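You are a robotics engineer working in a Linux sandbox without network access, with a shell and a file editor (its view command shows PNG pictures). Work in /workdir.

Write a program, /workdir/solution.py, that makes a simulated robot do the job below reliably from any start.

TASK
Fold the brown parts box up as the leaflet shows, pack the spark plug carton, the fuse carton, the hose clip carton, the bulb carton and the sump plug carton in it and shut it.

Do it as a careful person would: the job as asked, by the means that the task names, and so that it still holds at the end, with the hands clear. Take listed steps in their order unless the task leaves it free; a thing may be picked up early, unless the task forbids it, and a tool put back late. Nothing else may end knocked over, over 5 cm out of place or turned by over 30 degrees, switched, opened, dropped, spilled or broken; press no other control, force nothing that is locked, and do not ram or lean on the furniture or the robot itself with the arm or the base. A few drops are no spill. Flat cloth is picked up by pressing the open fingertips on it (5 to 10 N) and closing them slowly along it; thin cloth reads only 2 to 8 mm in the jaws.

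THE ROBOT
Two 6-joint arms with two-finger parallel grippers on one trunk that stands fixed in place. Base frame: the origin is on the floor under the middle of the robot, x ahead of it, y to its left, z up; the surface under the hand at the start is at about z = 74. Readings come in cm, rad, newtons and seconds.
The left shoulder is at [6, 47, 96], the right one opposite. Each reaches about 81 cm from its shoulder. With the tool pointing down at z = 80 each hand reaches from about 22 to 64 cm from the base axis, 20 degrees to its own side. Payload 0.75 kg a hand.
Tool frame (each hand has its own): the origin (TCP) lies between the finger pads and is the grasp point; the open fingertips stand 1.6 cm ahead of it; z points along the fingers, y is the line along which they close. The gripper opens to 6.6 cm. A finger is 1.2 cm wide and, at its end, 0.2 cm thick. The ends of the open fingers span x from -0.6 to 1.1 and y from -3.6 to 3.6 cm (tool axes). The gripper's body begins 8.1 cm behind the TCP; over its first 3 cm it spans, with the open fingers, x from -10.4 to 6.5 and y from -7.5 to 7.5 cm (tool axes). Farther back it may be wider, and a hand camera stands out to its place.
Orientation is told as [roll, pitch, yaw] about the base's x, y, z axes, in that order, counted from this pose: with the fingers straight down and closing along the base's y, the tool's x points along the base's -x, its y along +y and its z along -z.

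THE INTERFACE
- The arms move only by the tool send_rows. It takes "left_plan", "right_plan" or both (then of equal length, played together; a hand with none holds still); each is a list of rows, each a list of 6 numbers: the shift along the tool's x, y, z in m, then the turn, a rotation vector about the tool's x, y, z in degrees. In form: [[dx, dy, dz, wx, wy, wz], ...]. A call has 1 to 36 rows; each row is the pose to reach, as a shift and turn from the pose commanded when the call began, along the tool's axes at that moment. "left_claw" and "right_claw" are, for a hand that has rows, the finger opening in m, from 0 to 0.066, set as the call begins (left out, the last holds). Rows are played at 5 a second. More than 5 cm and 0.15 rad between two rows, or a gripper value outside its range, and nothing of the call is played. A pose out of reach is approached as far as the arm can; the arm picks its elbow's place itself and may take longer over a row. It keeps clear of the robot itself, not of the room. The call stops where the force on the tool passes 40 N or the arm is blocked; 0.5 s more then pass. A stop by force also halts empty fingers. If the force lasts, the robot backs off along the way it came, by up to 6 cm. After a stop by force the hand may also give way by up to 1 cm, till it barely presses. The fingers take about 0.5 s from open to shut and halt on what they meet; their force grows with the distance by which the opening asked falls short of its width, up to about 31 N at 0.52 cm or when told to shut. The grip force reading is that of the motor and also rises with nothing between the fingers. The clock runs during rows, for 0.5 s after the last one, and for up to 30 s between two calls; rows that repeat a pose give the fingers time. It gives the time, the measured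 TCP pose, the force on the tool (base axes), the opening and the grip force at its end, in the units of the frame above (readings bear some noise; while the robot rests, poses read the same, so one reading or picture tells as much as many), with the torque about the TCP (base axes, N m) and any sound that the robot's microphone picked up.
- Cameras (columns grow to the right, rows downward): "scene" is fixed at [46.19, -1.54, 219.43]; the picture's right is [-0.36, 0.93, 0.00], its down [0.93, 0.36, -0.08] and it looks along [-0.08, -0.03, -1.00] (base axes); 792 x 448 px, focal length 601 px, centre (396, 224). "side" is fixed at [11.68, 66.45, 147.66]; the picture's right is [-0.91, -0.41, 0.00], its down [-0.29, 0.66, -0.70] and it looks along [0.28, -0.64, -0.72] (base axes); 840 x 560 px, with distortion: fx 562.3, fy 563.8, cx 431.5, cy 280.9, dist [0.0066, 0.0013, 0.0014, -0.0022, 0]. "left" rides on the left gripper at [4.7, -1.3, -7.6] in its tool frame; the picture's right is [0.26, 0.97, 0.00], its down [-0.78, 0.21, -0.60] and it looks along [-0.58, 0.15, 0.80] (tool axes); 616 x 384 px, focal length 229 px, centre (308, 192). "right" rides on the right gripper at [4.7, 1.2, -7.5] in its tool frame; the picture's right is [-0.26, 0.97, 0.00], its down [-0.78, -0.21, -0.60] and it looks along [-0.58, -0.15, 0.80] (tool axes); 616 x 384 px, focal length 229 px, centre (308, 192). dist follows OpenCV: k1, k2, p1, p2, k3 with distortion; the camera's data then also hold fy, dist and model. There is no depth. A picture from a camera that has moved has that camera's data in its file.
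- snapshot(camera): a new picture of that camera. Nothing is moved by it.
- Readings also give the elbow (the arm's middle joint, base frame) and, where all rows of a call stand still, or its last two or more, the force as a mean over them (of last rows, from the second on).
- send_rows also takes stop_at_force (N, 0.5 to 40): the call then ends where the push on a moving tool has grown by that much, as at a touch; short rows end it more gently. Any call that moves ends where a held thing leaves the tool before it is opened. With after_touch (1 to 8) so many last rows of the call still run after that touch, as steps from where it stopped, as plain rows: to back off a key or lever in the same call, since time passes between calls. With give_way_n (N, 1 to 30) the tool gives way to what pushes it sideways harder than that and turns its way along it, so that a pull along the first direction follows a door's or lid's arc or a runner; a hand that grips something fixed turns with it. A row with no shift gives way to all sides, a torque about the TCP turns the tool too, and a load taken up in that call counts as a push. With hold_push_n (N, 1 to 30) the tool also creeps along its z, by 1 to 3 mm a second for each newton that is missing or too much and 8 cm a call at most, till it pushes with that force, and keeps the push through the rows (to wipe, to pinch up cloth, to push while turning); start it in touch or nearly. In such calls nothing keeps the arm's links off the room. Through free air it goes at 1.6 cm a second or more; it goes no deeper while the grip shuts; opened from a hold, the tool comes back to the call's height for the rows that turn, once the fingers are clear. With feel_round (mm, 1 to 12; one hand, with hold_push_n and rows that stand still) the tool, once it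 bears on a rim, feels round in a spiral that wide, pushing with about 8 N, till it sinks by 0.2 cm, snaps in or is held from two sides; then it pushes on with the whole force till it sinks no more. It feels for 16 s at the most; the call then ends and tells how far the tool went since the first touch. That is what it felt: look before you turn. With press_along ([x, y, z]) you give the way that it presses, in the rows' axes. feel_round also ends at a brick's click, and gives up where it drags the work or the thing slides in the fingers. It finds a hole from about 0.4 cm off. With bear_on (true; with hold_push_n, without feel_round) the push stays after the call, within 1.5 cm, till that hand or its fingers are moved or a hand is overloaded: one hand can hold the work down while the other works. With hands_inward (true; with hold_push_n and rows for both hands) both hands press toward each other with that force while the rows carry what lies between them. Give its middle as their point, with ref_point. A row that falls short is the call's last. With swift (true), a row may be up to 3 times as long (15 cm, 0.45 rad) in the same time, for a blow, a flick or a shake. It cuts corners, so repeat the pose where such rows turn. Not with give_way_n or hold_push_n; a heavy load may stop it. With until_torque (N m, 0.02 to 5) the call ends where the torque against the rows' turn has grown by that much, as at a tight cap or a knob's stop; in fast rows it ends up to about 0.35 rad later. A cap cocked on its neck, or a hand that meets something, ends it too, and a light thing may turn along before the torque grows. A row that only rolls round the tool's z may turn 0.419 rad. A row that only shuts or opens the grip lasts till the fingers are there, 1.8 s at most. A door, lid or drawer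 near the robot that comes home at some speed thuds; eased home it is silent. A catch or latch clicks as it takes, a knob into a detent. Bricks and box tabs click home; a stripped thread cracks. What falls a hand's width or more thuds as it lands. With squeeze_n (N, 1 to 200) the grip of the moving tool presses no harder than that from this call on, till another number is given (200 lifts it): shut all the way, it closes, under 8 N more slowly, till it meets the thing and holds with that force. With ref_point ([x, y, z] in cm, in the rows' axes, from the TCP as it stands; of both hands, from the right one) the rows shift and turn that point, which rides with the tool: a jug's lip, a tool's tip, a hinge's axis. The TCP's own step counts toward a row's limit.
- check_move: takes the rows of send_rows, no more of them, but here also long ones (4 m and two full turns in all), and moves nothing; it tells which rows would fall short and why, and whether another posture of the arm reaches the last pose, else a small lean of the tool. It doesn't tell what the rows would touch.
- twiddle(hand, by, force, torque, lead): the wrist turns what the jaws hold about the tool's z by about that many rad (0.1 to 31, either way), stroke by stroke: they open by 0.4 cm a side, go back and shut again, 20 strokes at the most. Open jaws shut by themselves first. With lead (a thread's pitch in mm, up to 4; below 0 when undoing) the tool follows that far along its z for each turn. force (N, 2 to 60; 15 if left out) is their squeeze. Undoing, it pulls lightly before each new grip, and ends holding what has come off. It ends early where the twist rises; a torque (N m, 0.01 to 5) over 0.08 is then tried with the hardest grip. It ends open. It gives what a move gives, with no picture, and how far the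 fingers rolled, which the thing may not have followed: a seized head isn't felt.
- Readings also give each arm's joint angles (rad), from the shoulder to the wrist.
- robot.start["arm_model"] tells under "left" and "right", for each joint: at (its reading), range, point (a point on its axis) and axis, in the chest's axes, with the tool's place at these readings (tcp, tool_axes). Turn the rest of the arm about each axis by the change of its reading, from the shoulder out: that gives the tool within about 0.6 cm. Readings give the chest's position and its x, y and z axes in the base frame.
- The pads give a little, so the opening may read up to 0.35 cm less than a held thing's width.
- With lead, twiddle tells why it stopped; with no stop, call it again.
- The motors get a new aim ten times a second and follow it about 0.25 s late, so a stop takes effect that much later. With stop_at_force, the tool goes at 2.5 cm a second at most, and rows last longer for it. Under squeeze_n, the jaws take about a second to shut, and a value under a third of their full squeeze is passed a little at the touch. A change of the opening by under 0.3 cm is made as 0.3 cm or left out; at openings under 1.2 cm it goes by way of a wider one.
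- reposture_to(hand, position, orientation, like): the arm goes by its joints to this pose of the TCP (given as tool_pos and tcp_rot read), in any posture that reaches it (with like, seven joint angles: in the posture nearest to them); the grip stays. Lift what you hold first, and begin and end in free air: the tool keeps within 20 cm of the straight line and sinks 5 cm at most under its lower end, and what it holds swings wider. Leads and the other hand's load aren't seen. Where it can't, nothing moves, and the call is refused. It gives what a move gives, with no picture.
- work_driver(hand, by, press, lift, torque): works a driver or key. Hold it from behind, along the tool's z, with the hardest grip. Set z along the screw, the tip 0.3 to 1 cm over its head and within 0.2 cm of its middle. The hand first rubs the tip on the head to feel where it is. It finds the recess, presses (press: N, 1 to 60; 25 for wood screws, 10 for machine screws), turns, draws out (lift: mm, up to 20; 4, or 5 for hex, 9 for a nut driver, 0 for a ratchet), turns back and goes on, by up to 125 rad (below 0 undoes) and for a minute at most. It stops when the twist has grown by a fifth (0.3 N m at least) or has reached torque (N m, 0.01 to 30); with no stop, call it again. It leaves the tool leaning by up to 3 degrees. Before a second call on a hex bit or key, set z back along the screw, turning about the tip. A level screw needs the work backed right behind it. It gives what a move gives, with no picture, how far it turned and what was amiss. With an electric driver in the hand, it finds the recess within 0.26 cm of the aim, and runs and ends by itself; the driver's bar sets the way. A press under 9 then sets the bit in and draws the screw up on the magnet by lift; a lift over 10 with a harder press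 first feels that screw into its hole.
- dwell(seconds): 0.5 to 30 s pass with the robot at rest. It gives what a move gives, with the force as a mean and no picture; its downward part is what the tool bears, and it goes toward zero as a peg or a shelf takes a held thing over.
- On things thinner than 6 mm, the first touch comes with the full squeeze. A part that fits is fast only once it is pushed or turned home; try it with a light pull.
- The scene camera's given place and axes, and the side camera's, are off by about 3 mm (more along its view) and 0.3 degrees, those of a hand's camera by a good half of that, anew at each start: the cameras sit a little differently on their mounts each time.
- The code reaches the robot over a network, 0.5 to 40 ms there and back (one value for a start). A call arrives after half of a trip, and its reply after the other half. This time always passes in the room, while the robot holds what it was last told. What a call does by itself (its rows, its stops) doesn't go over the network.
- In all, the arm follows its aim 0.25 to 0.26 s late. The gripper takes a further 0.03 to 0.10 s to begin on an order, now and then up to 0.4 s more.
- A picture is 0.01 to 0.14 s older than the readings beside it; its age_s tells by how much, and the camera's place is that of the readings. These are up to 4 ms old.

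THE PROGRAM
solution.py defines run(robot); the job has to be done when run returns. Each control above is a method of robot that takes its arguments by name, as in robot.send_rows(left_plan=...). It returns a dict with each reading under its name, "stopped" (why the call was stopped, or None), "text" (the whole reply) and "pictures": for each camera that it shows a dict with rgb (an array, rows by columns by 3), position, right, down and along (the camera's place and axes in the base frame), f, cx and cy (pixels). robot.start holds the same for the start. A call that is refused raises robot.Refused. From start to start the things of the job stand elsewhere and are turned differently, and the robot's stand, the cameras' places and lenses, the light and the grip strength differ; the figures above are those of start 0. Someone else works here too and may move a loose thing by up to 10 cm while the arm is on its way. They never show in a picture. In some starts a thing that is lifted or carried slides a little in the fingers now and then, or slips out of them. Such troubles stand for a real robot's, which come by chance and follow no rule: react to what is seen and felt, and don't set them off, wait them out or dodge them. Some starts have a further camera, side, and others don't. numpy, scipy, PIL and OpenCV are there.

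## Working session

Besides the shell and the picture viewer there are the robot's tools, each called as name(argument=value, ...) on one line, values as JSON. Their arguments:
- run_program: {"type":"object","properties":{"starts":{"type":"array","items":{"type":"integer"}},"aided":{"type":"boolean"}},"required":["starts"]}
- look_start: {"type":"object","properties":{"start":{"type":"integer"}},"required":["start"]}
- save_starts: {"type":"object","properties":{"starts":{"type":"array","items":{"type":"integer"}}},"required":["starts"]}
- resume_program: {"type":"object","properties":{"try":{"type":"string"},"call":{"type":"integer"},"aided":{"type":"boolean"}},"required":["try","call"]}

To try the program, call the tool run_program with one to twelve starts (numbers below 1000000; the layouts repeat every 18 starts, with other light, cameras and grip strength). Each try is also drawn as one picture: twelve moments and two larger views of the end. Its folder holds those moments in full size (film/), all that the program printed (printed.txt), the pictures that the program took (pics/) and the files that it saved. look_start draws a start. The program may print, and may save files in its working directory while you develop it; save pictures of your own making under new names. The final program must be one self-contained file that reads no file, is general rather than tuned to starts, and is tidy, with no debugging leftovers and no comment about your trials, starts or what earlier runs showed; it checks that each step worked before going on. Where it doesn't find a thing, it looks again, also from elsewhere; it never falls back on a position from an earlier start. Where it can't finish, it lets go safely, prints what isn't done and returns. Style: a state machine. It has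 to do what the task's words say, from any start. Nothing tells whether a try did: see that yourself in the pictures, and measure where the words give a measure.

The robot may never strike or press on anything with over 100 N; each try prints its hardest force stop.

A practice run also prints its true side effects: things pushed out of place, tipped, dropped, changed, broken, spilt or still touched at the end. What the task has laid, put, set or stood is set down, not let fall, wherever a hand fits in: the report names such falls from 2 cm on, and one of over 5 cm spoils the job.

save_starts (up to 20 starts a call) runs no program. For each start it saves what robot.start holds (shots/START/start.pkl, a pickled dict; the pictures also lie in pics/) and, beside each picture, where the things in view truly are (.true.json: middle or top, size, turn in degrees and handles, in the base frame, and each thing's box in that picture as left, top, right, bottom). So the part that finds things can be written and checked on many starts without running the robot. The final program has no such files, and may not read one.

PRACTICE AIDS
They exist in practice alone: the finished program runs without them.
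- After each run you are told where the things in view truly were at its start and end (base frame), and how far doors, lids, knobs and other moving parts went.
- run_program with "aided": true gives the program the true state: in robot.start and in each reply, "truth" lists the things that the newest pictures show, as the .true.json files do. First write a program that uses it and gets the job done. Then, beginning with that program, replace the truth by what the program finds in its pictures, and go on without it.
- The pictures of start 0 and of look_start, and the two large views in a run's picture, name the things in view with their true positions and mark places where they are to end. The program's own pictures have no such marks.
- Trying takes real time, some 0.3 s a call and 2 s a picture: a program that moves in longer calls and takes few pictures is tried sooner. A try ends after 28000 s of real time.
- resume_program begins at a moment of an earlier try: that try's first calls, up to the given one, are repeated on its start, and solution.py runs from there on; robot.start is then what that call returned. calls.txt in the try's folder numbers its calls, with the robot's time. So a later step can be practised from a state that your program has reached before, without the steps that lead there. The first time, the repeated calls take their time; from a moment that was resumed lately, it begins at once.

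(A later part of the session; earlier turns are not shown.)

run_program(starts=[0,2,3,6,7,8,9], aided=true)

```text
start 0: the program ran to its end; ended at 528 s after 387 calls; force stops 0; side effects: kit box is still touched; kit box inner is still touched; kit box roll is still touched; picture: runs/066_start0/film.png
truly, at the start (base frame, cm): brown parts box middle [35.1, 8.7, 74.1], turned -168.0 degrees; spark plug carton middle [30.4, 39.1, 75.1], turned -17.0 degrees; brown parts box inside top [35.2, 8.5, 74.3], turned -168.0 degrees; fuse carton middle [55.8, 24.0, 75.0], turned 50.0 degrees; hose clip carton middle [42.0, 37.2, 75.2], turned 148.0 degrees; bulb carton middle [53.6, -29.9, 75.1], turned -71.0 degrees; sump plug carton middle [38.5, -46.0, 75.1], turned -159.0 degrees; brown parts box wall top middle [32.4, 21.5, 74.1], turned to -0.0 degrees (shut 90.0, open 0.0); brown parts box front wall middle [33.0, 18.5, 74.1], turned to -0.0 degrees (shut 90.0, open 0.0); brown parts box inner wall middle [31.8, 24.3, 74.1], turned to -0.0 degrees (shut 90.0, open 0.0); brown parts box left front ear middle [45.6, 21.1, 74.1], turned to -0.0 degrees (shut 90.0, open 0.0); brown parts box right back ear middle [24.7, -3.8, 74.1], turned to 0.0 degrees (shut 90.0, open 0.0); brown parts box right lid wing middle [27.8, -13.3, 74.1], turned to 0.0 degrees (shut 90.0, open 0.0); brown parts box left side middle [47.7, 11.3, 74.1], turned to 0.0 degrees (shut 90.0, open 0.0); brown parts box back wall middle [37.2, -1.2, 74.1], turned to -0.0 degrees (shut 90.0, open 0.0); brown parts box lid middle [39.2, -10.5, 74.1], turned to -0.0 degrees (shut 90.0, open 0.0)
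truly, at the end (base frame, cm): brown parts box middle [41.7, 3.4, 74.1], turned -179.0 degrees; spark plug carton middle [31.0, 43.6, 75.1], turned -17.0 degrees; brown parts box inside top [41.7, 3.3, 74.3], turned -179.0 degrees; fuse carton middle [57.0, 33.2, 75.0], turned 45.0 degrees; hose clip carton middle [42.8, 41.4, 75.2], turned 148.0 degrees; bulb carton middle [55.8, -32.7, 75.1], turned -77.0 degrees; sump plug carton middle [38.5, -46.0, 75.1], turned -159.0 degrees; brown parts box inner wall middle [41.6, 10.2, 76.8], turned to 86.6 degrees (shut 90.0, open 0.0); brown parts box left front ear middle [48.8, 10.6, 76.8], turned to 90.0 degrees (shut 90.0, open 0.0); brown parts box right front ear middle [34.4, 10.4, 76.8], turned to 90.0 degrees (shut 90.0, open 0.0); brown parts box front wall middle [41.6, 10.8, 76.8], turned to 90.5 degrees (shut 90.0, open 0.0); brown parts box wall top middle [41.6, 10.4, 79.4], turned to 93.9 degrees (shut 90.0, open 0.0); brown parts box left side middle [51.9, 3.6, 76.8], turned to 90.1 degrees (shut 90.0, open 0.0); brown parts box right side middle [31.6, 3.3, 76.8], turned to 90.0 degrees (shut 90.0, open 0.0); brown parts box back wall middle [41.9, -6.6, 74.2], turned to -0.0 degrees (shut 90.0, open 0.0); brown parts box left back ear middle [53.4, -6.1, 76.8], turned to -27.2 degrees (shut 90.0, open 0.0)
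truly, parts that move: brown parts box wall top turns from 90 (shut) to 0 (open) degrees: -0 at the start, -0.2 to 98.6 on the way, 93.9 at the end; brown parts box front wall turns from 90 (shut) to 0 (open) degrees: -0 at the start, -0 to 90.5 on the way, 90.5 at the end; brown parts box inner wall turns from 90 (shut) to 0 (open) degrees: -0 at the start, -0.3 to 110.2 on the way, 86.6 at the end; brown parts box left front ear turns from 90 (shut) to 0 (open) degrees: -0 at the start, -59 to 150.3 on the way, 90 at the end; brown parts box right back ear turns from 90 (shut) to 0 (open) degrees: 0 at the start, -61.2 to 0.1 on the way, -32.9 at the end; brown parts box right lid wing turns from 90 (shut) to 0 (open) degrees: 0 at the start, 0 to 0.4 on the way, 0.3 at the end; brown parts box left side turns from 90 (shut) to 0 (open) degrees: 0 at the start, 0 to 155.2 on the way, 90.1 at the end; brown parts box back wall turns from 90 (shut) to 0 (open) degrees: -0 at the start, -1.2 to 0.2 on the way, -0 at the end

start 2: the program ran to its end; ended at 476 s after 344 calls; force stops 0; side effects: kit box inner is still touched; kit box roll is still touched; picture: runs/066_start2/film.png
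truly, at the start (base frame, cm): brown parts box middle [41.0, 2.0, 74.1], turned 172.0 degrees; spark plug carton middle [27.0, 41.8, 75.1], turned 19.0 degrees; brown parts box inside top [40.9, 1.8, 74.3], turned 172.0 degrees; fuse carton middle [42.8, 44.6, 75.0], turned 35.0 degrees; hose clip carton middle [54.2, 31.7, 75.2], turned 151.0 degrees; bulb carton middle [44.2, -41.0, 75.1], turned -85.0 degrees; sump plug carton middle [33.6, -35.9, 75.1], turned 161.0 degrees; brown parts box back wall middle [39.5, -8.0, 74.1], turned to -0.0 degrees (shut 90.0, open 0.0); brown parts box right back ear middle [26.9, -6.1, 74.1], turned to 0.0 degrees (shut 90.0, open 0.0); brown parts box right side middle [28.3, 3.8, 74.1], turned to 0.0 degrees (shut 90.0, open 0.0); brown parts box lid middle [38.2, -17.5, 74.1], turned to -0.0 degrees (shut 90.0, open 0.0); brown parts box right lid wing middle [26.5, -16.1, 74.1], turned to 0.0 degrees (shut 90.0, open 0.0); brown parts box inner wall middle [43.3, 17.8, 74.1], turned to -0.0 degrees (shut 90.0, open 0.0); brown parts box right front ear middle [29.7, 13.7, 74.1], turned to -0.0 degrees (shut 90.0, open 0.0); brown parts box wall top middle [42.9, 14.9, 74.1], turned to -0.0 degrees (shut 90.0, open 0.0); brown parts box left back ear middle [52.2, -9.8, 74.1], turned to 0.0 degrees (shut 90.0, open 0.0)
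truly, at the end (base frame, cm): brown parts box middle [41.0, 4.3, 74.1], turned -177.0 degrees; spark plug carton middle [27.0, 41.8, 75.1], turned 19.0 degrees; brown parts box inside top [41.0, 4.1, 74.3], turned -177.0 degrees; fuse carton middle [42.8, 44.6, 75.0], turned 35.0 degrees; hose clip carton middle [54.2, 31.7, 75.2], turned 151.0 degrees; bulb carton middle [44.2, -41.0, 75.1], turned -85.0 degrees; sump plug carton middle [33.6, -35.9, 75.1], turned 161.0 degrees; brown parts box inner wall middle [40.6, 11.0, 76.8], turned to 85.9 degrees (shut 90.0, open 0.0); brown parts box front wall middle [40.6, 11.7, 76.8], turned to 90.0 degrees (shut 90.0, open 0.0); brown parts box right front ear middle [33.4, 11.0, 76.8], turned to 89.6 degrees (shut 90.0, open 0.0); brown parts box left front ear middle [47.8, 11.7, 76.8], turned to 89.6 degrees (shut 90.0, open 0.0); brown parts box wall top middle [40.6, 11.3, 79.4], turned to 94.6 degrees (shut 90.0, open 0.0); brown parts box left side middle [51.1, 4.8, 76.8], turned to 90.0 degrees (shut 90.0, open 0.0); brown parts box right side middle [30.9, 3.7, 76.8], turned to 90.1 degrees (shut 90.0, open 0.0); brown parts box back wall middle [41.5, -5.8, 74.2], turned to -0.0 degrees (shut 90.0, open 0.0); brown parts box left back ear middle [53.3, -4.6, 76.8], turned to -35.0 degrees (shut 90.0, open 0.0)
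truly, parts that move: brown parts box back wall turns from 90 (shut) to 0 (open) degrees: -0 at the start, -3.1 to 0.2 on the way, -0 at the end; brown parts box right back ear turns from 90 (shut) to 0 (open) degrees: 0 at the start, -61.6 to 0.1 on the way, -32.9 at the end; brown parts box right side turns from 90 (shut) to 0 (open) degrees: 0 at the start, 0 to 155.7 on the way, 90.1 at the end; brown parts box lid turns from 90 (shut) to 0 (open) degrees: -0 at the start, -0.1 to 3.2 on the way, 0.5 at the end; brown parts box right lid wing turns from 90 (shut) to 0 (open) degrees: 0 at the start, 0 to 0.3 on the way, 0.3 at the end; brown parts box inner wall turns from 90 (shut) to 0 (open) degrees: -0 at the start, -1.6 to 110.3 on the way, 85.9 at the end; brown parts box right front ear turns from 90 (shut) to 0 (open) degrees: -0 at the start, -58.5 to 151.5 on the way, 89.6 at the end; brown parts box wall top turns from 90 (shut) to 0 (open) degrees: -0 at the start, -0.9 to 97.8 on the way, 94.6 at the end

start 3: the program ran to its end; ended at 523 s after 390 calls; force stops 0; side effects: kit box inner is still touched; kit box roll is still touched; picture: runs/066_start3/film.png
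truly, at the start (base frame, cm): brown parts box middle [38.7, 0.5, 74.1], turned 162.0 degrees; spark plug carton middle [49.2, 24.2, 75.1], turned -124.0 degrees; brown parts box inside top [38.7, 0.4, 74.3], turned 162.0 degrees; fuse carton middle [40.1, 28.9, 75.0], turned -97.0 degrees; hose clip carton middle [33.0, 26.3, 75.2], turned -98.0 degrees; bulb carton middle [30.3, -42.7, 75.1], turned -70.0 degrees; sump plug carton middle [49.6, -41.0, 75.1], turned -22.0 degrees; brown parts box lid middle [32.6, -18.1, 74.1], turned to -0.0 degrees (shut 90.0, open 0.0); brown parts box left lid wing middle [43.6, -22.1, 74.1], turned to 0.0 degrees (shut 90.0, open 0.0); brown parts box back wall middle [35.6, -9.0, 74.1], turned to -0.0 degrees (shut 90.0, open 0.0); brown parts box left back ear middle [47.7, -13.0, 74.1], turned to 0.0 degrees (shut 90.0, open 0.0); brown parts box lid flap middle [29.7, -26.7, 74.1], turned to 0.0 degrees (shut 90.0, open 0.0); brown parts box inner wall middle [43.8, 15.7, 74.1], turned to -0.0 degrees (shut 90.0, open 0.0); brown parts box wall top middle [42.9, 12.9, 74.1], turned to -0.0 degrees (shut 90.0, open 0.0); brown parts box right front ear middle [29.7, 14.1, 74.1], turned to -0.0 degrees (shut 90.0, open 0.0); brown parts box front wall middle [41.9, 10.1, 74.1], turned to -0.0 degrees (shut 90.0, open 0.0)
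truly, at the end (base frame, cm): brown parts box middle [40.4, 4.1, 74.1], turned -177.0 degrees; spark plug carton middle [49.8, 34.1, 75.1], turned -124.0 degrees; brown parts box inside top [40.4, 3.9, 74.3], turned -177.0 degrees; fuse carton middle [39.6, 44.0, 75.0], turned -95.0 degrees; hose clip carton middle [29.9, 42.8, 75.2], turned -100.0 degrees; bulb carton middle [30.3, -42.7, 75.1], turned -70.0 degrees; sump plug carton middle [49.6, -41.0, 75.1], turned -22.0 degrees; brown parts box inner wall middle [40.0, 10.8, 76.9], turned to 94.1 degrees (shut 90.0, open 0.0); brown parts box front wall middle [40.0, 11.4, 76.8], turned to 90.5 degrees (shut 90.0, open 0.0); brown parts box right front ear middle [32.8, 10.7, 76.8], turned to 90.0 degrees (shut 90.0, open 0.0); brown parts box left front ear middle [47.2, 11.5, 76.8], turned to 90.0 degrees (shut 90.0, open 0.0); brown parts box wall top middle [40.0, 11.1, 79.5], turned to 86.4 degrees (shut 90.0, open 0.0); brown parts box left side middle [50.5, 4.6, 76.8], turned to 90.4 degrees (shut 90.0, open 0.0); brown parts box right side middle [30.2, 3.5, 76.8], turned to 89.5 degrees (shut 90.0, open 0.0); brown parts box back wall middle [41.0, -6.0, 74.2], turned to -0.0 degrees (shut 90.0, open 0.0); brown parts box left back ear middle [52.9, -4.6, 76.8], turned to -38.4 degrees (shut 90.0, open 0.0)
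truly, parts that move: brown parts box lid turns from 90 (shut) to 0 (open) degrees: -0 at the start, -0.1 to 3.3 on the way, 0.6 at the end; brown parts box left lid wing turns from 90 (shut) to 0 (open) degrees: 0 at the start, 0 to 0.2 on the way, 0.2 at the end; brown parts box back wall turns from 90 (shut) to 0 (open) degrees: -0 at the start, -3.5 to 0.2 on the way, -0 at the end; brown parts box left back ear turns from 90 (shut) to 0 (open) degrees: 0 at the start, -71.1 to 0.2 on the way, -38.4 at the end; brown parts box lid flap turns from 90 (shut) to 0 (open) degrees: 0 at the start, 0 to 0.1 on the way, 0.1 at the end; brown parts box inner wall turns from 90 (shut) to 0 (open) degrees: -0 at the start, -0.1 to 137.3 on the way, 94.1 at the end; brown parts box wall top turns from 90 (shut) to 0 (open) degrees: -0 at the start, -0.2 to 86.4 on the way, 86.4 at the end; brown parts box right front ear turns from 90 (shut) to 0 (open) degrees: -0 at the start, -55 to 151.2 on the way, 90 at the end

start 6: the program ran to its end; ended at 527 s after 401 calls; force stops 0; side effects: kit box inner is still touched; kit box roll is still touched; picture: runs/066_start6/film.png
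truly, at the start (base frame, cm): brown parts box middle [39.1, -0.9, 74.1], turned 173.0 degrees; spark plug carton middle [25.5, 30.7, 75.1], turned 137.0 degrees; brown parts box inside top [39.1, -1.1, 74.3], turned 173.0 degrees; fuse carton middle [38.6, 34.5, 75.0], turned -114.0 degrees; hose clip carton middle [53.6, 25.1, 75.2], turned -91.0 degrees; bulb carton middle [57.8, -42.9, 75.1], turned 179.0 degrees; sump plug carton middle [23.9, -59.7, 75.1], turned 19.0 degrees; brown parts box front wall middle [40.4, 9.1, 74.1], turned to -0.0 degrees (shut 90.0, open 0.0); brown parts box right front ear middle [27.7, 10.6, 74.1], turned to -0.0 degrees (shut 90.0, open 0.0); brown parts box wall top middle [40.7, 12.0, 74.1], turned to -0.0 degrees (shut 90.0, open 0.0); brown parts box lid middle [36.6, -20.4, 74.1], turned to -0.0 degrees (shut 90.0, open 0.0); brown parts box inner wall middle [41.1, 15.0, 74.1], turned to -0.0 degrees (shut 90.0, open 0.0); brown parts box left lid wing middle [48.2, -22.2, 74.1], turned to 0.0 degrees (shut 90.0, open 0.0); brown parts box right side middle [26.4, 0.7, 74.1], turned to 0.0 degrees (shut 90.0, open 0.0); brown parts box lid flap middle [35.5, -29.4, 74.1], turned to 0.0 degrees (shut 90.0, open 0.0); brown parts box back wall middle [37.8, -10.9, 74.1], turned to -0.0 degrees (shut 90.0, open 0.0)
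truly, at the end (base frame, cm): brown parts box middle [41.2, 4.3, 74.1], turned 180.0 degrees; spark plug carton middle [49.8, 35.6, 75.1], turned 142.0 degrees; brown parts box inside top [41.2, 4.2, 74.3], turned 180.0 degrees; fuse carton middle [30.1, 42.0, 75.0], turned 71.0 degrees; hose clip carton middle [60.1, 39.7, 75.2], turned -91.0 degrees; bulb carton middle [57.8, -42.9, 75.1], turned 179.0 degrees; sump plug carton middle [23.9, -59.7, 75.1], turned 19.0 degrees; brown parts box inner wall middle [41.2, 11.1, 76.8], turned to 86.6 degrees (shut 90.0, open 0.0); brown parts box front wall middle [41.2, 11.7, 76.8], turned to 90.5 degrees (shut 90.0, open 0.0); brown parts box right front ear middle [34.0, 11.4, 76.8], turned to 90.0 degrees (shut 90.0, open 0.0); brown parts box left front ear middle [48.4, 11.4, 76.8], turned to 90.0 degrees (shut 90.0, open 0.0); brown parts box wall top middle [41.2, 11.4, 79.4], turned to 93.9 degrees (shut 90.0, open 0.0); brown parts box left side middle [51.3, 4.3, 76.8], turned to 89.7 degrees (shut 90.0, open 0.0); brown parts box right side middle [31.0, 4.3, 76.8], turned to 90.0 degrees (shut 90.0, open 0.0); brown parts box back wall middle [41.2, -5.7, 74.2], turned to 0.0 degrees (shut 90.0, open 0.0); brown parts box left back ear middle [52.3, -5.5, 76.8], turned to -19.8 degrees (shut 90.0, open 0.0)
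truly, parts that move: brown parts box front wall turns from 90 (shut) to 0 (open) degrees: -0 at the start, -0 to 90.5 on the way, 90.5 at the end; brown parts box right front ear turns from 90 (shut) to 0 (open) degrees: -0 at the start, -59.7 to 151.2 on the way, 90 at the end; brown parts box wall top turns from 90 (shut) to 0 (open) degrees: -0 at the start, -0.1 to 98.7 on the way, 93.9 at the end; brown parts box lid turns from 90 (shut) to 0 (open) degrees: -0 at the start, -0.1 to 0.5 on the way, 0 at the end; brown parts box inner wall turns from 90 (shut) to 0 (open) degrees: -0 at the start, -0.2 to 110.4 on the way, 86.6 at the end; brown parts box left lid wing turns from 90 (shut) to 0 (open) degrees: 0 at the start, 0 to 0.2 on the way, 0.2 at the end; brown parts box right side turns from 90 (shut) to 0 (open) degrees: 0 at the start, 0 to 155.7 on the way, 90 at the end; brown parts box lid flap turns from 90 (shut) to 0 (open) degrees: 0 at the start, 0 to 0.3 on the way, 0.2 at the end

start 7: the program ran to its end; ended at 480 s after 357 calls; force stops 0; side effects: kit box is still touched; kit box inner is still touched; kit box roll is still touched; picture: runs/066_start7/film.png
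truly, at the start (base frame, cm): brown parts box middle [44.1, -9.6, 74.1], turned 27.0 degrees; spark plug carton middle [49.1, 45.0, 75.1], turned 159.0 degrees; brown parts box inside top [44.0, -9.5, 74.3], turned 27.0 degrees; fuse carton middle [33.7, 30.1, 75.0], turned -106.0 degrees; hose clip carton middle [59.2, 26.5, 75.2], turned -25.0 degrees; bulb carton middle [26.6, -30.2, 75.1], turned -145.0 degrees; sump plug carton middle [45.2, -35.9, 75.1], turned 61.0 degrees; brown parts box left front ear middle [37.2, -24.4, 74.1], turned to -0.0 degrees (shut 90.0, open 0.0); brown parts box left side middle [32.7, -15.5, 74.1], turned to 0.0 degrees (shut 90.0, open 0.0); brown parts box front wall middle [48.6, -18.6, 74.1], turned to -0.0 degrees (shut 90.0, open 0.0); brown parts box wall top middle [50.0, -21.3, 74.1], turned to -0.0 degrees (shut 90.0, open 0.0); brown parts box inner wall middle [51.3, -23.9, 74.1], turned to -0.0 degrees (shut 90.0, open 0.0); brown parts box left back ear middle [28.1, -6.5, 74.1], turned to 0.0 degrees (shut 90.0, open 0.0); brown parts box lid flap middle [31.0, 16.0, 74.1], turned to 0.0 degrees (shut 90.0, open 0.0); brown parts box left lid wing middle [24.6, 2.8, 74.1], turned to 0.0 degrees (shut 90.0, open 0.0); brown parts box lid middle [35.2, 7.9, 74.1], turned to 0.0 degrees (shut 90.0, open 0.0)
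truly, at the end (base frame, cm): brown parts box middle [41.2, -4.7, 74.1], turned 1.0 degrees; spark plug carton middle [49.1, 45.0, 75.1], turned 159.0 degrees; brown parts box inside top [41.2, -4.5, 74.3], turned 1.0 degrees; fuse carton middle [27.6, 44.2, 75.0], turned -101.0 degrees; hose clip carton middle [59.2, 26.5, 75.2], turned -25.0 degrees; bulb carton middle [26.6, -30.2, 75.1], turned -145.0 degrees; sump plug carton middle [48.0, -35.5, 75.1], turned 62.0 degrees; brown parts box inner wall middle [41.4, -11.4, 76.8], turned to 86.4 degrees (shut 90.0, open 0.0); brown parts box left front ear middle [34.1, -12.0, 76.8], turned to 89.8 degrees (shut 90.0, open 0.0); brown parts box front wall middle [41.4, -12.1, 76.8], turned to 90.3 degrees (shut 90.0, open 0.0); brown parts box right front ear middle [48.6, -11.6, 76.8], turned to 89.8 degrees (shut 90.0, open 0.0); brown parts box wall top middle [41.4, -11.7, 79.4], turned to 94.1 degrees (shut 90.0, open 0.0); brown parts box right side middle [51.3, -4.4, 76.8], turned to 90.0 degrees (shut 90.0, open 0.0); brown parts box left side middle [31.0, -5.0, 76.8], turned to 89.7 degrees (shut 90.0, open 0.0); brown parts box back wall middle [40.9, 5.4, 74.2], turned to -0.0 degrees (shut 90.0, open 0.0); brown parts box right back ear middle [52.1, 5.4, 76.8], turned to -20.4 degrees (shut 90.0, open 0.0)
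truly, parts that move: brown parts box left front ear turns from 90 (shut) to 0 (open) degrees: -0 at the start, -54.1 to 150.7 on the way, 89.8 at the end; brown parts box left side turns from 90 (shut) to 0 (open) degrees: 0 at the start, 0 to 153.5 on the way, 89.7 at the end; brown parts box front wall turns from 90 (shut) to 0 (open) degrees: -0 at the start, -0 to 90.6 on the way, 90.3 at the end; brown parts box wall top turns from 90 (shut) to 0 (open) degrees: -0 at the start, -0.2 to 94.1 on the way, 94.1 at the end; brown parts box inner wall turns from 90 (shut) to 0 (open) degrees: -0 at the start, -0.4 to 134.1 on the way, 86.4 at the end; brown parts box left back ear turns from 90 (shut) to 0 (open) degrees: 0 at the start, -54.2 to 0.2 on the way, -27.3 at the end; brown parts box lid flap turns from 90 (shut) to 0 (open) degrees: 0 at the start, 0 to 0.3 on the way, 0.2 at the end; brown parts box left lid wing turns from 90 (shut) to 0 (open) degrees: 0 at the start, 0 to 0.3 on the way, 0.3 at the end

start 8: the program ran to its end; ended at 475 s after 357 calls; force stops 0; side effects: kit box inner is still touched; kit box roll is still touched; picture: runs/066_start8/film.png
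truly, at the start (base frame, cm): brown parts box middle [38.9, 14.3, 74.1], turned 171.0 degrees; spark plug carton middle [32.0, 49.0, 75.1], turned 36.0 degrees; brown parts box inside top [38.9, 14.2, 74.3], turned 171.0 degrees; fuse carton middle [56.1, 45.9, 75.0], turned 164.0 degrees; hose clip carton middle [43.1, 39.2, 75.2], turned -160.0 degrees; bulb carton middle [38.5, -49.3, 75.1], turned 134.0 degrees; sump plug carton middle [50.5, -32.3, 75.1], turned -40.0 degrees; brown parts box inner wall middle [41.5, 30.1, 74.1], turned to -0.0 degrees (shut 90.0, open 0.0); brown parts box right front ear middle [27.9, 26.3, 74.1], turned to -0.0 degrees (shut 90.0, open 0.0); brown parts box wall top middle [41.0, 27.2, 74.1], turned to -0.0 degrees (shut 90.0, open 0.0); brown parts box front wall middle [40.5, 24.3, 74.1], turned to -0.0 degrees (shut 90.0, open 0.0); brown parts box right lid wing middle [24.1, -3.5, 74.1], turned to 0.0 degrees (shut 90.0, open 0.0); brown parts box lid middle [35.7, -5.1, 74.1], turned to 0.0 degrees (shut 90.0, open 0.0); brown parts box right back ear middle [24.6, 6.5, 74.1], turned to 0.0 degrees (shut 90.0, open 0.0); brown parts box back wall middle [37.3, 4.4, 74.1], turned to -0.0 degrees (shut 90.0, open 0.0); brown parts box right side middle [26.2, 16.4, 74.1], turned to 0.0 degrees (shut 90.0, open 0.0)
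truly, at the end (base frame, cm): brown parts box middle [40.9, 4.2, 74.1], turned -178.0 degrees; spark plug carton middle [32.0, 49.0, 75.1], turned 36.0 degrees; brown parts box inside top [40.9, 4.0, 74.3], turned -178.0 degrees; fuse carton middle [56.1, 45.9, 75.0], turned 164.0 degrees; hose clip carton middle [43.6, 41.8, 75.2], turned -161.0 degrees; bulb carton middle [38.5, -49.3, 75.1], turned 134.0 degrees; sump plug carton middle [48.9, -34.2, 75.1], turned -40.0 degrees; brown parts box inner wall middle [40.6, 10.9, 76.8], turned to 87.7 degrees (shut 90.0, open 0.0); brown parts box front wall middle [40.6, 11.6, 76.8], turned to 90.5 degrees (shut 90.0, open 0.0); brown parts box right front ear middle [33.4, 11.0, 76.8], turned to 90.0 degrees (shut 90.0, open 0.0); brown parts box left front ear middle [47.8, 11.5, 76.8], turned to 90.0 degrees (shut 90.0, open 0.0); brown parts box wall top middle [40.6, 11.2, 79.4], turned to 92.8 degrees (shut 90.0, open 0.0); brown parts box left side middle [51.0, 4.6, 76.8], turned to 90.7 degrees (shut 90.0, open 0.0); brown parts box right side middle [30.7, 3.8, 76.8], turned to 90.1 degrees (shut 90.0, open 0.0); brown parts box back wall middle [41.2, -5.9, 74.2], turned to -0.0 degrees (shut 90.0, open 0.0); brown parts box left back ear middle [53.0, -4.8, 76.8], turned to -35.6 degrees (shut 90.0, open 0.0)
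truly, parts that move: brown parts box inner wall turns from 90 (shut) to 0 (open) degrees: -0 at the start, -0.2 to 137.1 on the way, 87.7 at the end; brown parts box right front ear turns from 90 (shut) to 0 (open) degrees: -0 at the start, -54.5 to 150.5 on the way, 90 at the end; brown parts box wall top turns from 90 (shut) to 0 (open) degrees: -0 at the start, -0.3 to 92.8 on the way, 92.8 at the end; brown parts box front wall turns from 90 (shut) to 0 (open) degrees: -0 at the start, -0.1 to 90.6 on the way, 90.5 at the end; brown parts box right lid wing turns from 90 (shut) to 0 (open) degrees: 0 at the start, 0 to 0.2 on the way, 0.2 at the end; brown parts box lid turns from 90 (shut) to 0 (open) degrees: 0 at the start, -0.1 to 1 on the way, 0.1 at the end; brown parts box right back ear turns from 90 (shut) to 0 (open) degrees: 0 at the start, -54.6 to 0.1 on the way, -27.7 at the end; brown parts box back wall turns from 90 (shut) to 0 (open) degrees: -0 at the start, -0.6 to 0.2 on the way, -0 at the end

start 9: the program ran to its end; ended at 486 s after 357 calls; force stops 1, the hardest at 42 N; side effects: none; picture: runs/066_start9/film.png
truly, at the start (base frame, cm): brown parts box middle [43.3, 3.7, 74.1], turned 171.0 degrees; spark plug carton middle [26.3, 44.3, 75.1], turned 0.0 degrees; brown parts box inside top [43.3, 3.6, 74.3], turned 171.0 degrees; fuse carton middle [36.9, 43.5, 75.0], turned 117.0 degrees; hose clip carton middle [42.2, 33.8, 75.2], turned 141.0 degrees; bulb carton middle [50.1, -31.8, 75.1], turned 116.0 degrees; sump plug carton middle [65.7, -33.5, 75.1], turned 178.0 degrees; brown parts box right back ear middle [29.2, -4.3, 74.1], turned to 0.0 degrees (shut 90.0, open 0.0); brown parts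 box right front ear middle [32.1, 15.5, 74.1], turned to -0.0 degrees (shut 90.0, open 0.0); brown parts box right lid wing middle [28.8, -14.3, 74.1], turned to 0.0 degrees (shut 90.0, open 0.0); brown parts box right side middle [30.6, 5.6, 74.1], turned to 0.0 degrees (shut 90.0, open 0.0); brown parts box inner wall middle [45.7, 19.6, 74.1], turned to -0.0 degrees (shut 90.0, open 0.0); brown parts box wall top middle [45.3, 16.6, 74.1], turned to -0.0 degrees (shut 90.0, open 0.0); brown parts box back wall middle [41.8, -6.2, 74.1], turned to -0.0 degrees (shut 90.0, open 0.0); brown parts box front wall middle [44.8, 13.7, 74.1], turned to -0.0 degrees (shut 90.0, open 0.0); brown parts box lid middle [40.4, -15.7, 74.1], turned to -0.0 degrees (shut 90.0, open 0.0)
truly, at the end (base frame, cm): brown parts box middle [40.9, 6.7, 74.2], turned -178.0 degrees; spark plug carton middle [26.3, 44.3, 75.1], turned 0.0 degrees; brown parts box inside top [40.9, 6.5, 74.3], turned -178.0 degrees; fuse carton middle [36.9, 43.5, 75.0], turned 117.0 degrees; hose clip carton middle [48.2, 34.3, 75.2], turned 142.0 degrees; bulb carton middle [50.7, -35.7, 75.1], turned 119.0 degrees; sump plug carton middle [65.7, -33.5, 75.1], turned 178.0 degrees; brown parts box right front ear middle [33.4, 13.6, 76.8], turned to 88.7 degrees (shut 90.0, open 0.0); brown parts box inner wall middle [40.5, 14.5, 79.5], turned to 82.7 degrees (shut 90.0, open 0.0); brown parts box left front ear middle [47.8, 14.1, 76.8], turned to 88.7 degrees (shut 90.0, open 0.0); brown parts box front wall middle [40.5, 15.6, 76.4], turned to 55.5 degrees (shut 90.0, open 0.0); brown parts box wall top middle [40.4, 17.1, 78.9], turned to 35.7 degrees (shut 90.0, open 0.0); brown parts box left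 side middle [51.0, 7.1, 76.8], turned to 90.3 degrees (shut 90.0, open 0.0); brown parts box right side middle [30.7, 6.3, 76.8], turned to 90.0 degrees (shut 90.0, open 0.0); brown parts box back wall middle [41.3, -3.4, 74.2], turned to -0.0 degrees (shut 90.0, open 0.0); brown parts box left back ear middle [53.1, -2.2, 76.8], turned to -37.5 degrees (shut 90.0, open 0.0)
truly, parts that move: brown parts box right back ear turns from 90 (shut) to 0 (open) degrees: 0 at the start, -60.4 to 0.1 on the way, -31.6 at the end; brown parts box right front ear turns from 90 (shut) to 0 (open) degrees: -0 at the start, -59.5 to 150.8 on the way, 88.7 at the end; brown parts box right lid wing turns from 90 (shut) to 0 (open) degrees: 0 at the start, 0 to 0.3 on the way, 0.3 at the end; brown parts box right side turns from 90 (shut) to 0 (open) degrees: 0 at the start, 0 to 155.4 on the way, 90 at the end; brown parts box inner wall turns from 90 (shut) to 0 (open) degrees: -0 at the start, -0 to 139.7 on the way, 82.7 at the end; brown parts box wall top turns from 90 (shut) to 0 (open) degrees: -0 at the start, -0.2 to 68.7 on the way, 35.7 at the end; brown parts box back wall turns from 90 (shut) to 0 (open) degrees: -0 at the start, -2.4 to 0.2 on the way, -0 at the end; brown parts box front wall turns from 90 (shut) to 0 (open) degrees: -0 at the start, -0 to 90.5 on the way, 55.5 at the end
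```

```bash
cd /workdir/runs; for d in 066_*; do echo "== $d $(grep -h "heard\|ABORT\|stopped" $d/out.txt | cut -c1-60 | tr '\n' '|')"; done; cat > /workdir/dev/tw.sh <<'E'
#!/bin/bash
# tw.sh run pattern : watch trace, compact
grep -h "$2" /workdir/runs/$1*/trace.txt | sed -E 's/^([0-9]+) [0-9]+ [a-z_]*\//\1 /; s/rows [0-9]+ //; s/  */ /g; s/\[ /[/g; s/ \]/]/g; s/push \[-?0\. -?0\. -?0\.\] //; s/goal \[[^]]*\] //; s/\|\| \[[^]]*\] -?[0-9]+/|/; s/(\.[0-9])[0-9]([] ])/\1\2/g' | cut -c1-${3:-190}
E
chmod +x /workdir/dev/tw.sh; cd /workdir/dev; sed -i 's/; s\/(\\.\[0-9\])\[0-9\](\[\] \])\/\\1\\2\/g//' tw.sh; for s in 3 7 8 9; do echo == $s; ./tw.sh 066_start$s "clamp_front\|/base\|/[B-E] " ; done
```

```text
== 066_start0    !! call 300 stopped: stopped in row 4 (left hand): the he|   !! call 308 stopped: stopped in row 3 (left hand): the he|   !! call 368 heard: click, click|ABORT base ok|
== 066_start2    !! call 257 stopped: stopped in row 3 (left hand): the he|   !! call 321 heard: click, click|ABORT B ok|
== 066_start3    !! call 295 stopped: stopped in row 4 (left hand): the he|   !! call 307 stopped: stopped in row 3 (left hand): the he|ABORT B ok|
== 066_start6    !! call 298 stopped: stopped in row 4 (left hand): the he|   !! call 306 stopped: stopped in row 4 (left hand): the he|   !! call 310 stopped: stopped in row 2 (left hand): the he|   !! call 378 heard: click, click|ABORT B ok|
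== 066_start7    !! call 262 stopped: stopped in row 4 (right hand): the h|   !! call 270 stopped: stopped in row 3 (right hand): the h|   !! call 282 stopped: stopped in row 3 (right hand): the h|   !! call 342 heard: click, click|ABORT base ok|
== 066_start8    !! call 266 stopped: stopped in row 4 (left hand): the he|   !! call 338 heard: click, click|ABORT B ok|
== 066_start9    !! call 282 stopped: stopped in row 2 (left hand): the he|   !! call 354 stopped: stopped in row 3 (left hand): the fo|ABORT stopped in row 3 (left hand): the force on the tool pa|
== 3
322 clamp_front l off [0.34 0.41 -0.18] F [1.43 0.95 4.3] push [0. 0. -2.] gap 2.67 | 90.3 13.6 137.3 89.7 89.8 foot -4.74 1.58
326 clamp_front l off [0.07 0.38 0.05] F [-0.95 -1.57 8.6] push [0. 0. -4.] gap 3.56 | 89.3 11.6 134.0 89.5 89.6 foot -4.38 1.89
330 clamp_front l off [0.03 -0.16 -0.07] F [1.25 -1.44 2.1] gap 0.91 | 90.5 58.3 121.1 90.0 90.0 foot -6.78 0.63
334 clamp_front l off [-0.01 0.03 -0.07] F [0.04 1.1 2.1] gap 0.81 | 90.5 58.5 120.9 90.0 89.9 foot -6.78 0.63
338 base r off [-0.36 0.01 -0.29] F [1.48 2.45 1.2] gap 0.0 | 90.5 58.6 120.8 90.0 89.9 foot -6.78 0.63
342 base r off [-0.19 0.06 -0.27] F [3. 3.1 1.3] gap 0.0 | 90.5 58.8 120.7 89.9 89.9 foot -6.79 0.63
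346 base r off [0.45 -0.37 0.05] F [3.05 4.4 0.9] push [0. -2. 0.] gap 0.0 | 90.5 58.9 120.5 89.9 89.9 foot -6.78 0.63
350 base r off [0.76 -0.59 -0.2] F [1.81 6.24 12.3] push [-0. -3. -11.] gap 0.0 | 90.5 59.0 120.5 89.9 89.9 foot -6.79 0.62
354 base l off [-0.2 -0.24 0.01] F [-0.82 -0.57 -0.8] gap 2.21 | 90.5 59.0 120.4 90.0 90.0 foot -6.78 0.62
358 base l off [0.07 0.04 -0.26] F [-0.51 2.82 -2.] gap 2.21 | 90.5 59.0 120.4 90.0 90.0 foot -6.78 0.62
362 base l off [0.11 0.03 -0.3] F [0.55 -1.52 0.8] gap 0.0 | 90.5 59.0 120.4 90.0 90.0 foot -6.78 0.62
366 base l off [0.18 0.01 0.21] F [5.43 -8.28 15.] push [0. 0. -5.] gap 0.0 | 90.5 63.7 116.0 90.0 90.0 foot -6.78 0.58
370 base l off [0.2 0.13 0.25] F [3.59 -3.52 22.1] push [0. 0. -14.] gap 0.0 | 90.5 72.8 107.4 90.0 90.0 foot -6.79 0.48
374 base l off [0.17 0.16 0.19] F [1.64 -1.96 30.5] push [0. 0. -23.87] gap 0.0 | 90.4 79.5 101.0 90.0 89.9 foot -6.79 0.40
378 base l off [0.18 0.15 0.19] F [2.83 -2.19 33.5] push [0. 0. -27.38] gap 0.0 | 90.4 79.6 100.8 90.0 89.9 foot -6.79 0.40
382 B r off [0.89 -0.47 -0.46] F [-4.94 -1.04 -0.2] push [-0. -3. 0.] gap 0.0 | 90.5 82.4 98.1 90.0 90.0 foot -6.79 0.36
386 B r off [0.95 -0.5 -0.39] F [-3.21 2.91 0.3] push [-0. -6. 0.] gap 0.0 | 90.5 83.8 96.6 90.0 90.0 foot -6.78 0.35
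390 B r off [1.1 -0.7 -0.21] F [-4.27 7.05 0.1] push [-0. -9. 0.] gap 0.0 | 90.5 86.3 94.2 90.0 90.0 foot -6.79 0.32
== 7
297 clamp_front r off [0.3 0.37 -0.02] F [0.71 -0.38 3.7] push [0. 0. -2.] gap 2.58 | 89.9 17.6 134.1 89.6 89.6 foot -4.77 1.55
301 clamp_front r off [0.16 0.34 0.16] F [0.07 -2.4 8.2] push [0. 0. -4.] gap 3.56 | 88.9 15.9 130.2 89.5 89.5 foot -4.38 1.87
305 clamp_front r off [0.18 -0.19 0.03] F [1.39 -3.16 2.4] gap 0.96 | 90.6 55.3 123.5 90.0 90.0 foot -6.75 0.66
309 clamp_front r off [0.19 0.04 0.03] F [1.11 -0.17 1.7] gap 0.84 | 90.5 58.0 121.4 90.0 90.0 foot -6.78 0.64
313 base l off [-0.15 -0.24 0.1] F [-0.18 -0.81 1.] gap 0.0 | 90.5 58.4 121.0 90.0 90.0 foot -6.78 0.63
317 base l off [0.18 0.01 -0.02] F [2.58 4.27 0.7] gap 0.0 | 90.5 58.9 120.6 90.0 90.0 foot -6.79 0.63
321 base l off [0.45 -0.5 0.24] F [3.46 5.1 2.4] push [-0. -2. 0.] gap 0.0 | 90.5 59.0 120.4 90.0 90.0 foot -6.78 0.62
325 base l off [0.65 -0.52 -0.02] F [1.14 5.73 12.8] push [0. -3. -11.] gap 0.0 | 90.5 59.1 120.4 90.0 90.0 foot -6.79 0.62
329 base r off [-0.11 -0.36 0.07] F [-0.71 0.38 -0.9] gap 2.22 | 90.5 58.5 119.7 90.0 90.0 foot -6.67 0.63
333 base r off [0.09 -0. -0.18] F [-2.05 1.74 -0.7] gap 2.22 | 90.5 58.4 119.8 90.0 90.0 foot -6.67 0.63
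337 base r off [0.19 -0. -0.21] F [2.35 -1.74 1.6] gap 0.0 | 90.5 58.4 119.8 90.0 90.0 foot -6.67 0.63
341 base r off [0.29 0.03 0.07] F [6.39 -6.83 14.5] push [0. 0. -5.] gap 0.0 | 90.5 68.1 110.9 90.1 90.2 foot -6.70 0.53
345 base r off [0.24 0.11 0.1] F [2.51 -3.93 20.8] push [0. 0. -14.] gap 0.0 | 90.5 79.7 100.4 90.1 90.2 foot -6.76 0.40
349 base r off [0.25 0.14 -0.01] F [2.01 -0.24 27.8] push [0. 0. -24.95] gap 0.0 | 90.5 90.6 89.9 90.0 90.0 foot -6.78 0.27
353 base r off [0.31 0.18 -0.05] F [1.09 0.43 32.9] push [0. 0. -30.65] gap 0.0 | 90.5 92.7 87.8 90.0 90.0 foot -6.79 0.24
357 base r off [0.26 0.17 -0.06] F [-0.14 1.5 35.5] push [0. 0. -32.31] gap 0.0 | 90.3 94.1 86.4 89.8 89.8 foot -6.79 0.23
== 8
281 clamp_front l off [0.22 0.56 0.21] F [0.7 -0.7 4.1] push [0. 0. -2.] gap 2.44 | 90.1 12.8 137.1 89.7 89.7 foot -4.67 1.64
285 clamp_front l off [0.17 0.34 0.08] F [-0.6 -0.7 4.6] push [0. 0. -4.] gap 3.63 | 89.6 11.4 135.3 89.6 89.6 foot -4.46 1.82
289 clamp_front l off [0.13 0.47 0.12] F [-1.59 4.6 -2.5] gap 2.0 | 90.6 35.0 131.0 90.0 90.1 foot -5.77 0.97
293 clamp_front l off [0.13 0.54 0.2] F [-1.89 5.9 -5.] gap 2.63 | 90.5 28.7 132.0 89.9 90.0 foot -5.38 1.15
297 clamp_front l off [0.09 -0.17 0.16] F [2.4 -1.3 1.3] gap 0.93 | 90.6 57.3 122.0 90.0 90.0 foot -6.78 0.64
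301 clamp_front l off [0.12 0.07 0.17] F [-0.4 1. 1.5] gap 0.81 | 90.5 58.1 121.2 90.0 90.0 foot -6.78 0.63
305 base r off [-0.12 -0.06 -0.2] F [1.1 1.6 1.1] gap 0.0 | 90.5 58.4 121.0 90.0 90.0 foot -6.78 0.63
309 base r off [-0.09 0.02 -0.17] F [3.6 3.39 2.5] gap 0.0 | 90.5 58.7 120.7 90.0 90.0 foot -6.78 0.63
313 base r off [0.61 -0.51 -0.01] F [3.01 5. 2.5] push [-0. -2. 0.] gap 0.0 | 90.5 58.9 120.6 90.0 90.0 foot -6.79 0.63
317 base r off [0.97 -0.62 -0.3] F [0.31 4.4 12.2] push [0. -3. -11.] gap 0.0 | 90.5 58.9 120.5 90.0 90.0 foot -6.78 0.63
321 base l off [-0.11 -0.18 0.18] F [-0.2 0.5 -0.3] gap 2.22 | 90.5 58.3 120.1 90.0 90.0 foot -6.69 0.63
325 base l off [-0.04 0.01 -0.15] F [-1.1 2.5 -1.] gap 2.22 | 90.5 58.2 120.1 90.0 90.0 foot -6.68 0.63
329 base l off [0.24 -0.06 -0.12] F [2. -1.8 0.3] gap 0.0 | 90.5 58.2 120.1 90.0 90.0 foot -6.68 0.63
333 base l off [0.33 0.01 0.08] F [5.79 -6.81 13.2] push [0. 0. -5.] gap 0.0 | 90.5 62.7 116.2 90.1 90.1 foot -6.71 0.59
337 base l off [0.33 0.15 0.08] F [4.89 -5.31 21.4] push [0. 0. -14.] gap 0.0 | 90.5 77.7 102.6 90.0 90.0 foot -6.78 0.42
341 base l off [0.35 0.12 0.03] F [2.9 -1.9 30.3] push [0. 0. -23.93] gap 0.0 | 90.5 79.5 100.9 90.0 90.0 foot -6.79 0.40
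345 base l off [0.3 0.14 0.06] F [2.3 -0.9 33.7] push [0. 0. -27.53] gap 0.0 | 90.5 79.7 100.7 90.0 90.0 foot -6.78 0.40
349 B r off [1.04 -0.58 -0.4] F [-3.3 0.3 0.7] push [0. -3. 0.] gap 0.0 | 90.3 87.9 92.7 89.8 89.8 foot -6.79 0.30
353 B r off [1.11 -0.63 -0.33] F [-4.4 1.21 0.6] push [0. -6. 0.] gap 0.0 | 90.4 89.1 91.4 89.9 89.9 foot -6.78 0.29
357 B r off [1.33 -0.87 -0.31] F [-5.69 4.51 -1.3] push [0. -9. 0.] gap 0.0 | 90.5 92.8 87.7 90.0 90.0 foot -6.79 0.24
== 9
297 clamp_front l off [0.18 0.52 0.09] F [1.5 -0.3 4.] push [0. 0. -2.] gap 2.66 | 90.4 9.5 139.7 89.8 89.9 foot -4.65 1.66
301 clamp_front l off [0.19 0.31 -0.07] F [-0.3 0.1 4.9] push [0. 0. -4.] gap 3.58 | 90.2 8.5 139.5 89.8 89.8 foot -4.57 1.73
305 clamp_front l off [0.15 -0.03 -0.03] F [1.3 -1.5 -0.8] gap 0.91 | 90.5 58.0 121.4 90.0 90.0 foot -6.78 0.64
309 clamp_front l off [0.19 0.15 -0.01] F [0.6 1.3 1.] gap 0.82 | 90.5 58.4 121.0 90.0 89.9 foot -6.78 0.63
313 base r off [-0.29 -0.21 -0.01] F [-0.2 1.6 1.3] gap 0.0 | 90.5 58.6 120.8 89.9 89.9 foot -6.78 0.63
317 base r off [-0.06 -0.04 -0.26] F [2.4 2.2 1.9] gap 0.0 | 90.5 58.8 120.6 89.9 89.9 foot -6.78 0.63
321 base r off [0.76 -0.59 0.12] F [2.4 3.6 2.] push [0. -2. 0.] gap 0.0 | 90.5 59.0 120.5 89.9 89.9 foot -6.79 0.62
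325 base r off [0.89 -0.71 -0.] F [1.81 5.5 13.4] push [-0. -3. -11.] gap 0.0 | 90.5 59.0 120.5 89.9 89.9 foot -6.79 0.62
329 base l off [-0.25 -0.1 0.18] F [-0.9 1.5 -1.] gap 2.21 | 90.5 56.5 120.7 90.0 90.0 foot -6.60 0.65
333 base l off [-0.09 0.02 -0.1] F [-0.7 2.4 -2.] gap 2.21 | 90.5 56.4 120.7 90.0 90.0 foot -6.59 0.66
337 base l off [0.06 -0.1 -0.3] F [1.4 -1. 1.] gap 0.0 | 90.5 56.4 120.7 90.0 90.0 foot -6.59 0.66
341 base l off [0.08 -0.07 0.18] F [3.09 -7.2 10.6] push [0. 0. -5.] gap 0.0 | 90.5 56.5 120.6 90.0 90.0 foot -6.59 0.65
345 base l off [0.14 0. 0.16] F [2.3 -4.1 18.9] push [0. 0. -14.] gap 0.0 | 90.5 67.9 110.4 90.1 90.1 foot -6.63 0.53
349 base l off [0.07 0.02 0.17] F [1.8 -1.4 31.5] push [0. 0. -26.42] gap 0.0 | 90.5 68.6 109.8 90.1 90.0 foot -6.64 0.52
353 base l off [0.07 0.02 0.17] F [1.3 -2.7 34.9] push [0. 0. -29.15] gap 0.0 | 90.5 68.7 109.8 90.1 90.0 foot -6.65 0.52
357 B r off [0.97 -0.7 -0.32] F [1.2 2.7 0.9] push [-0. -3. 0.] gap 0.0 | 56.5 35.7 82.8 88.7 88.7 foot -5.17 5.70
```

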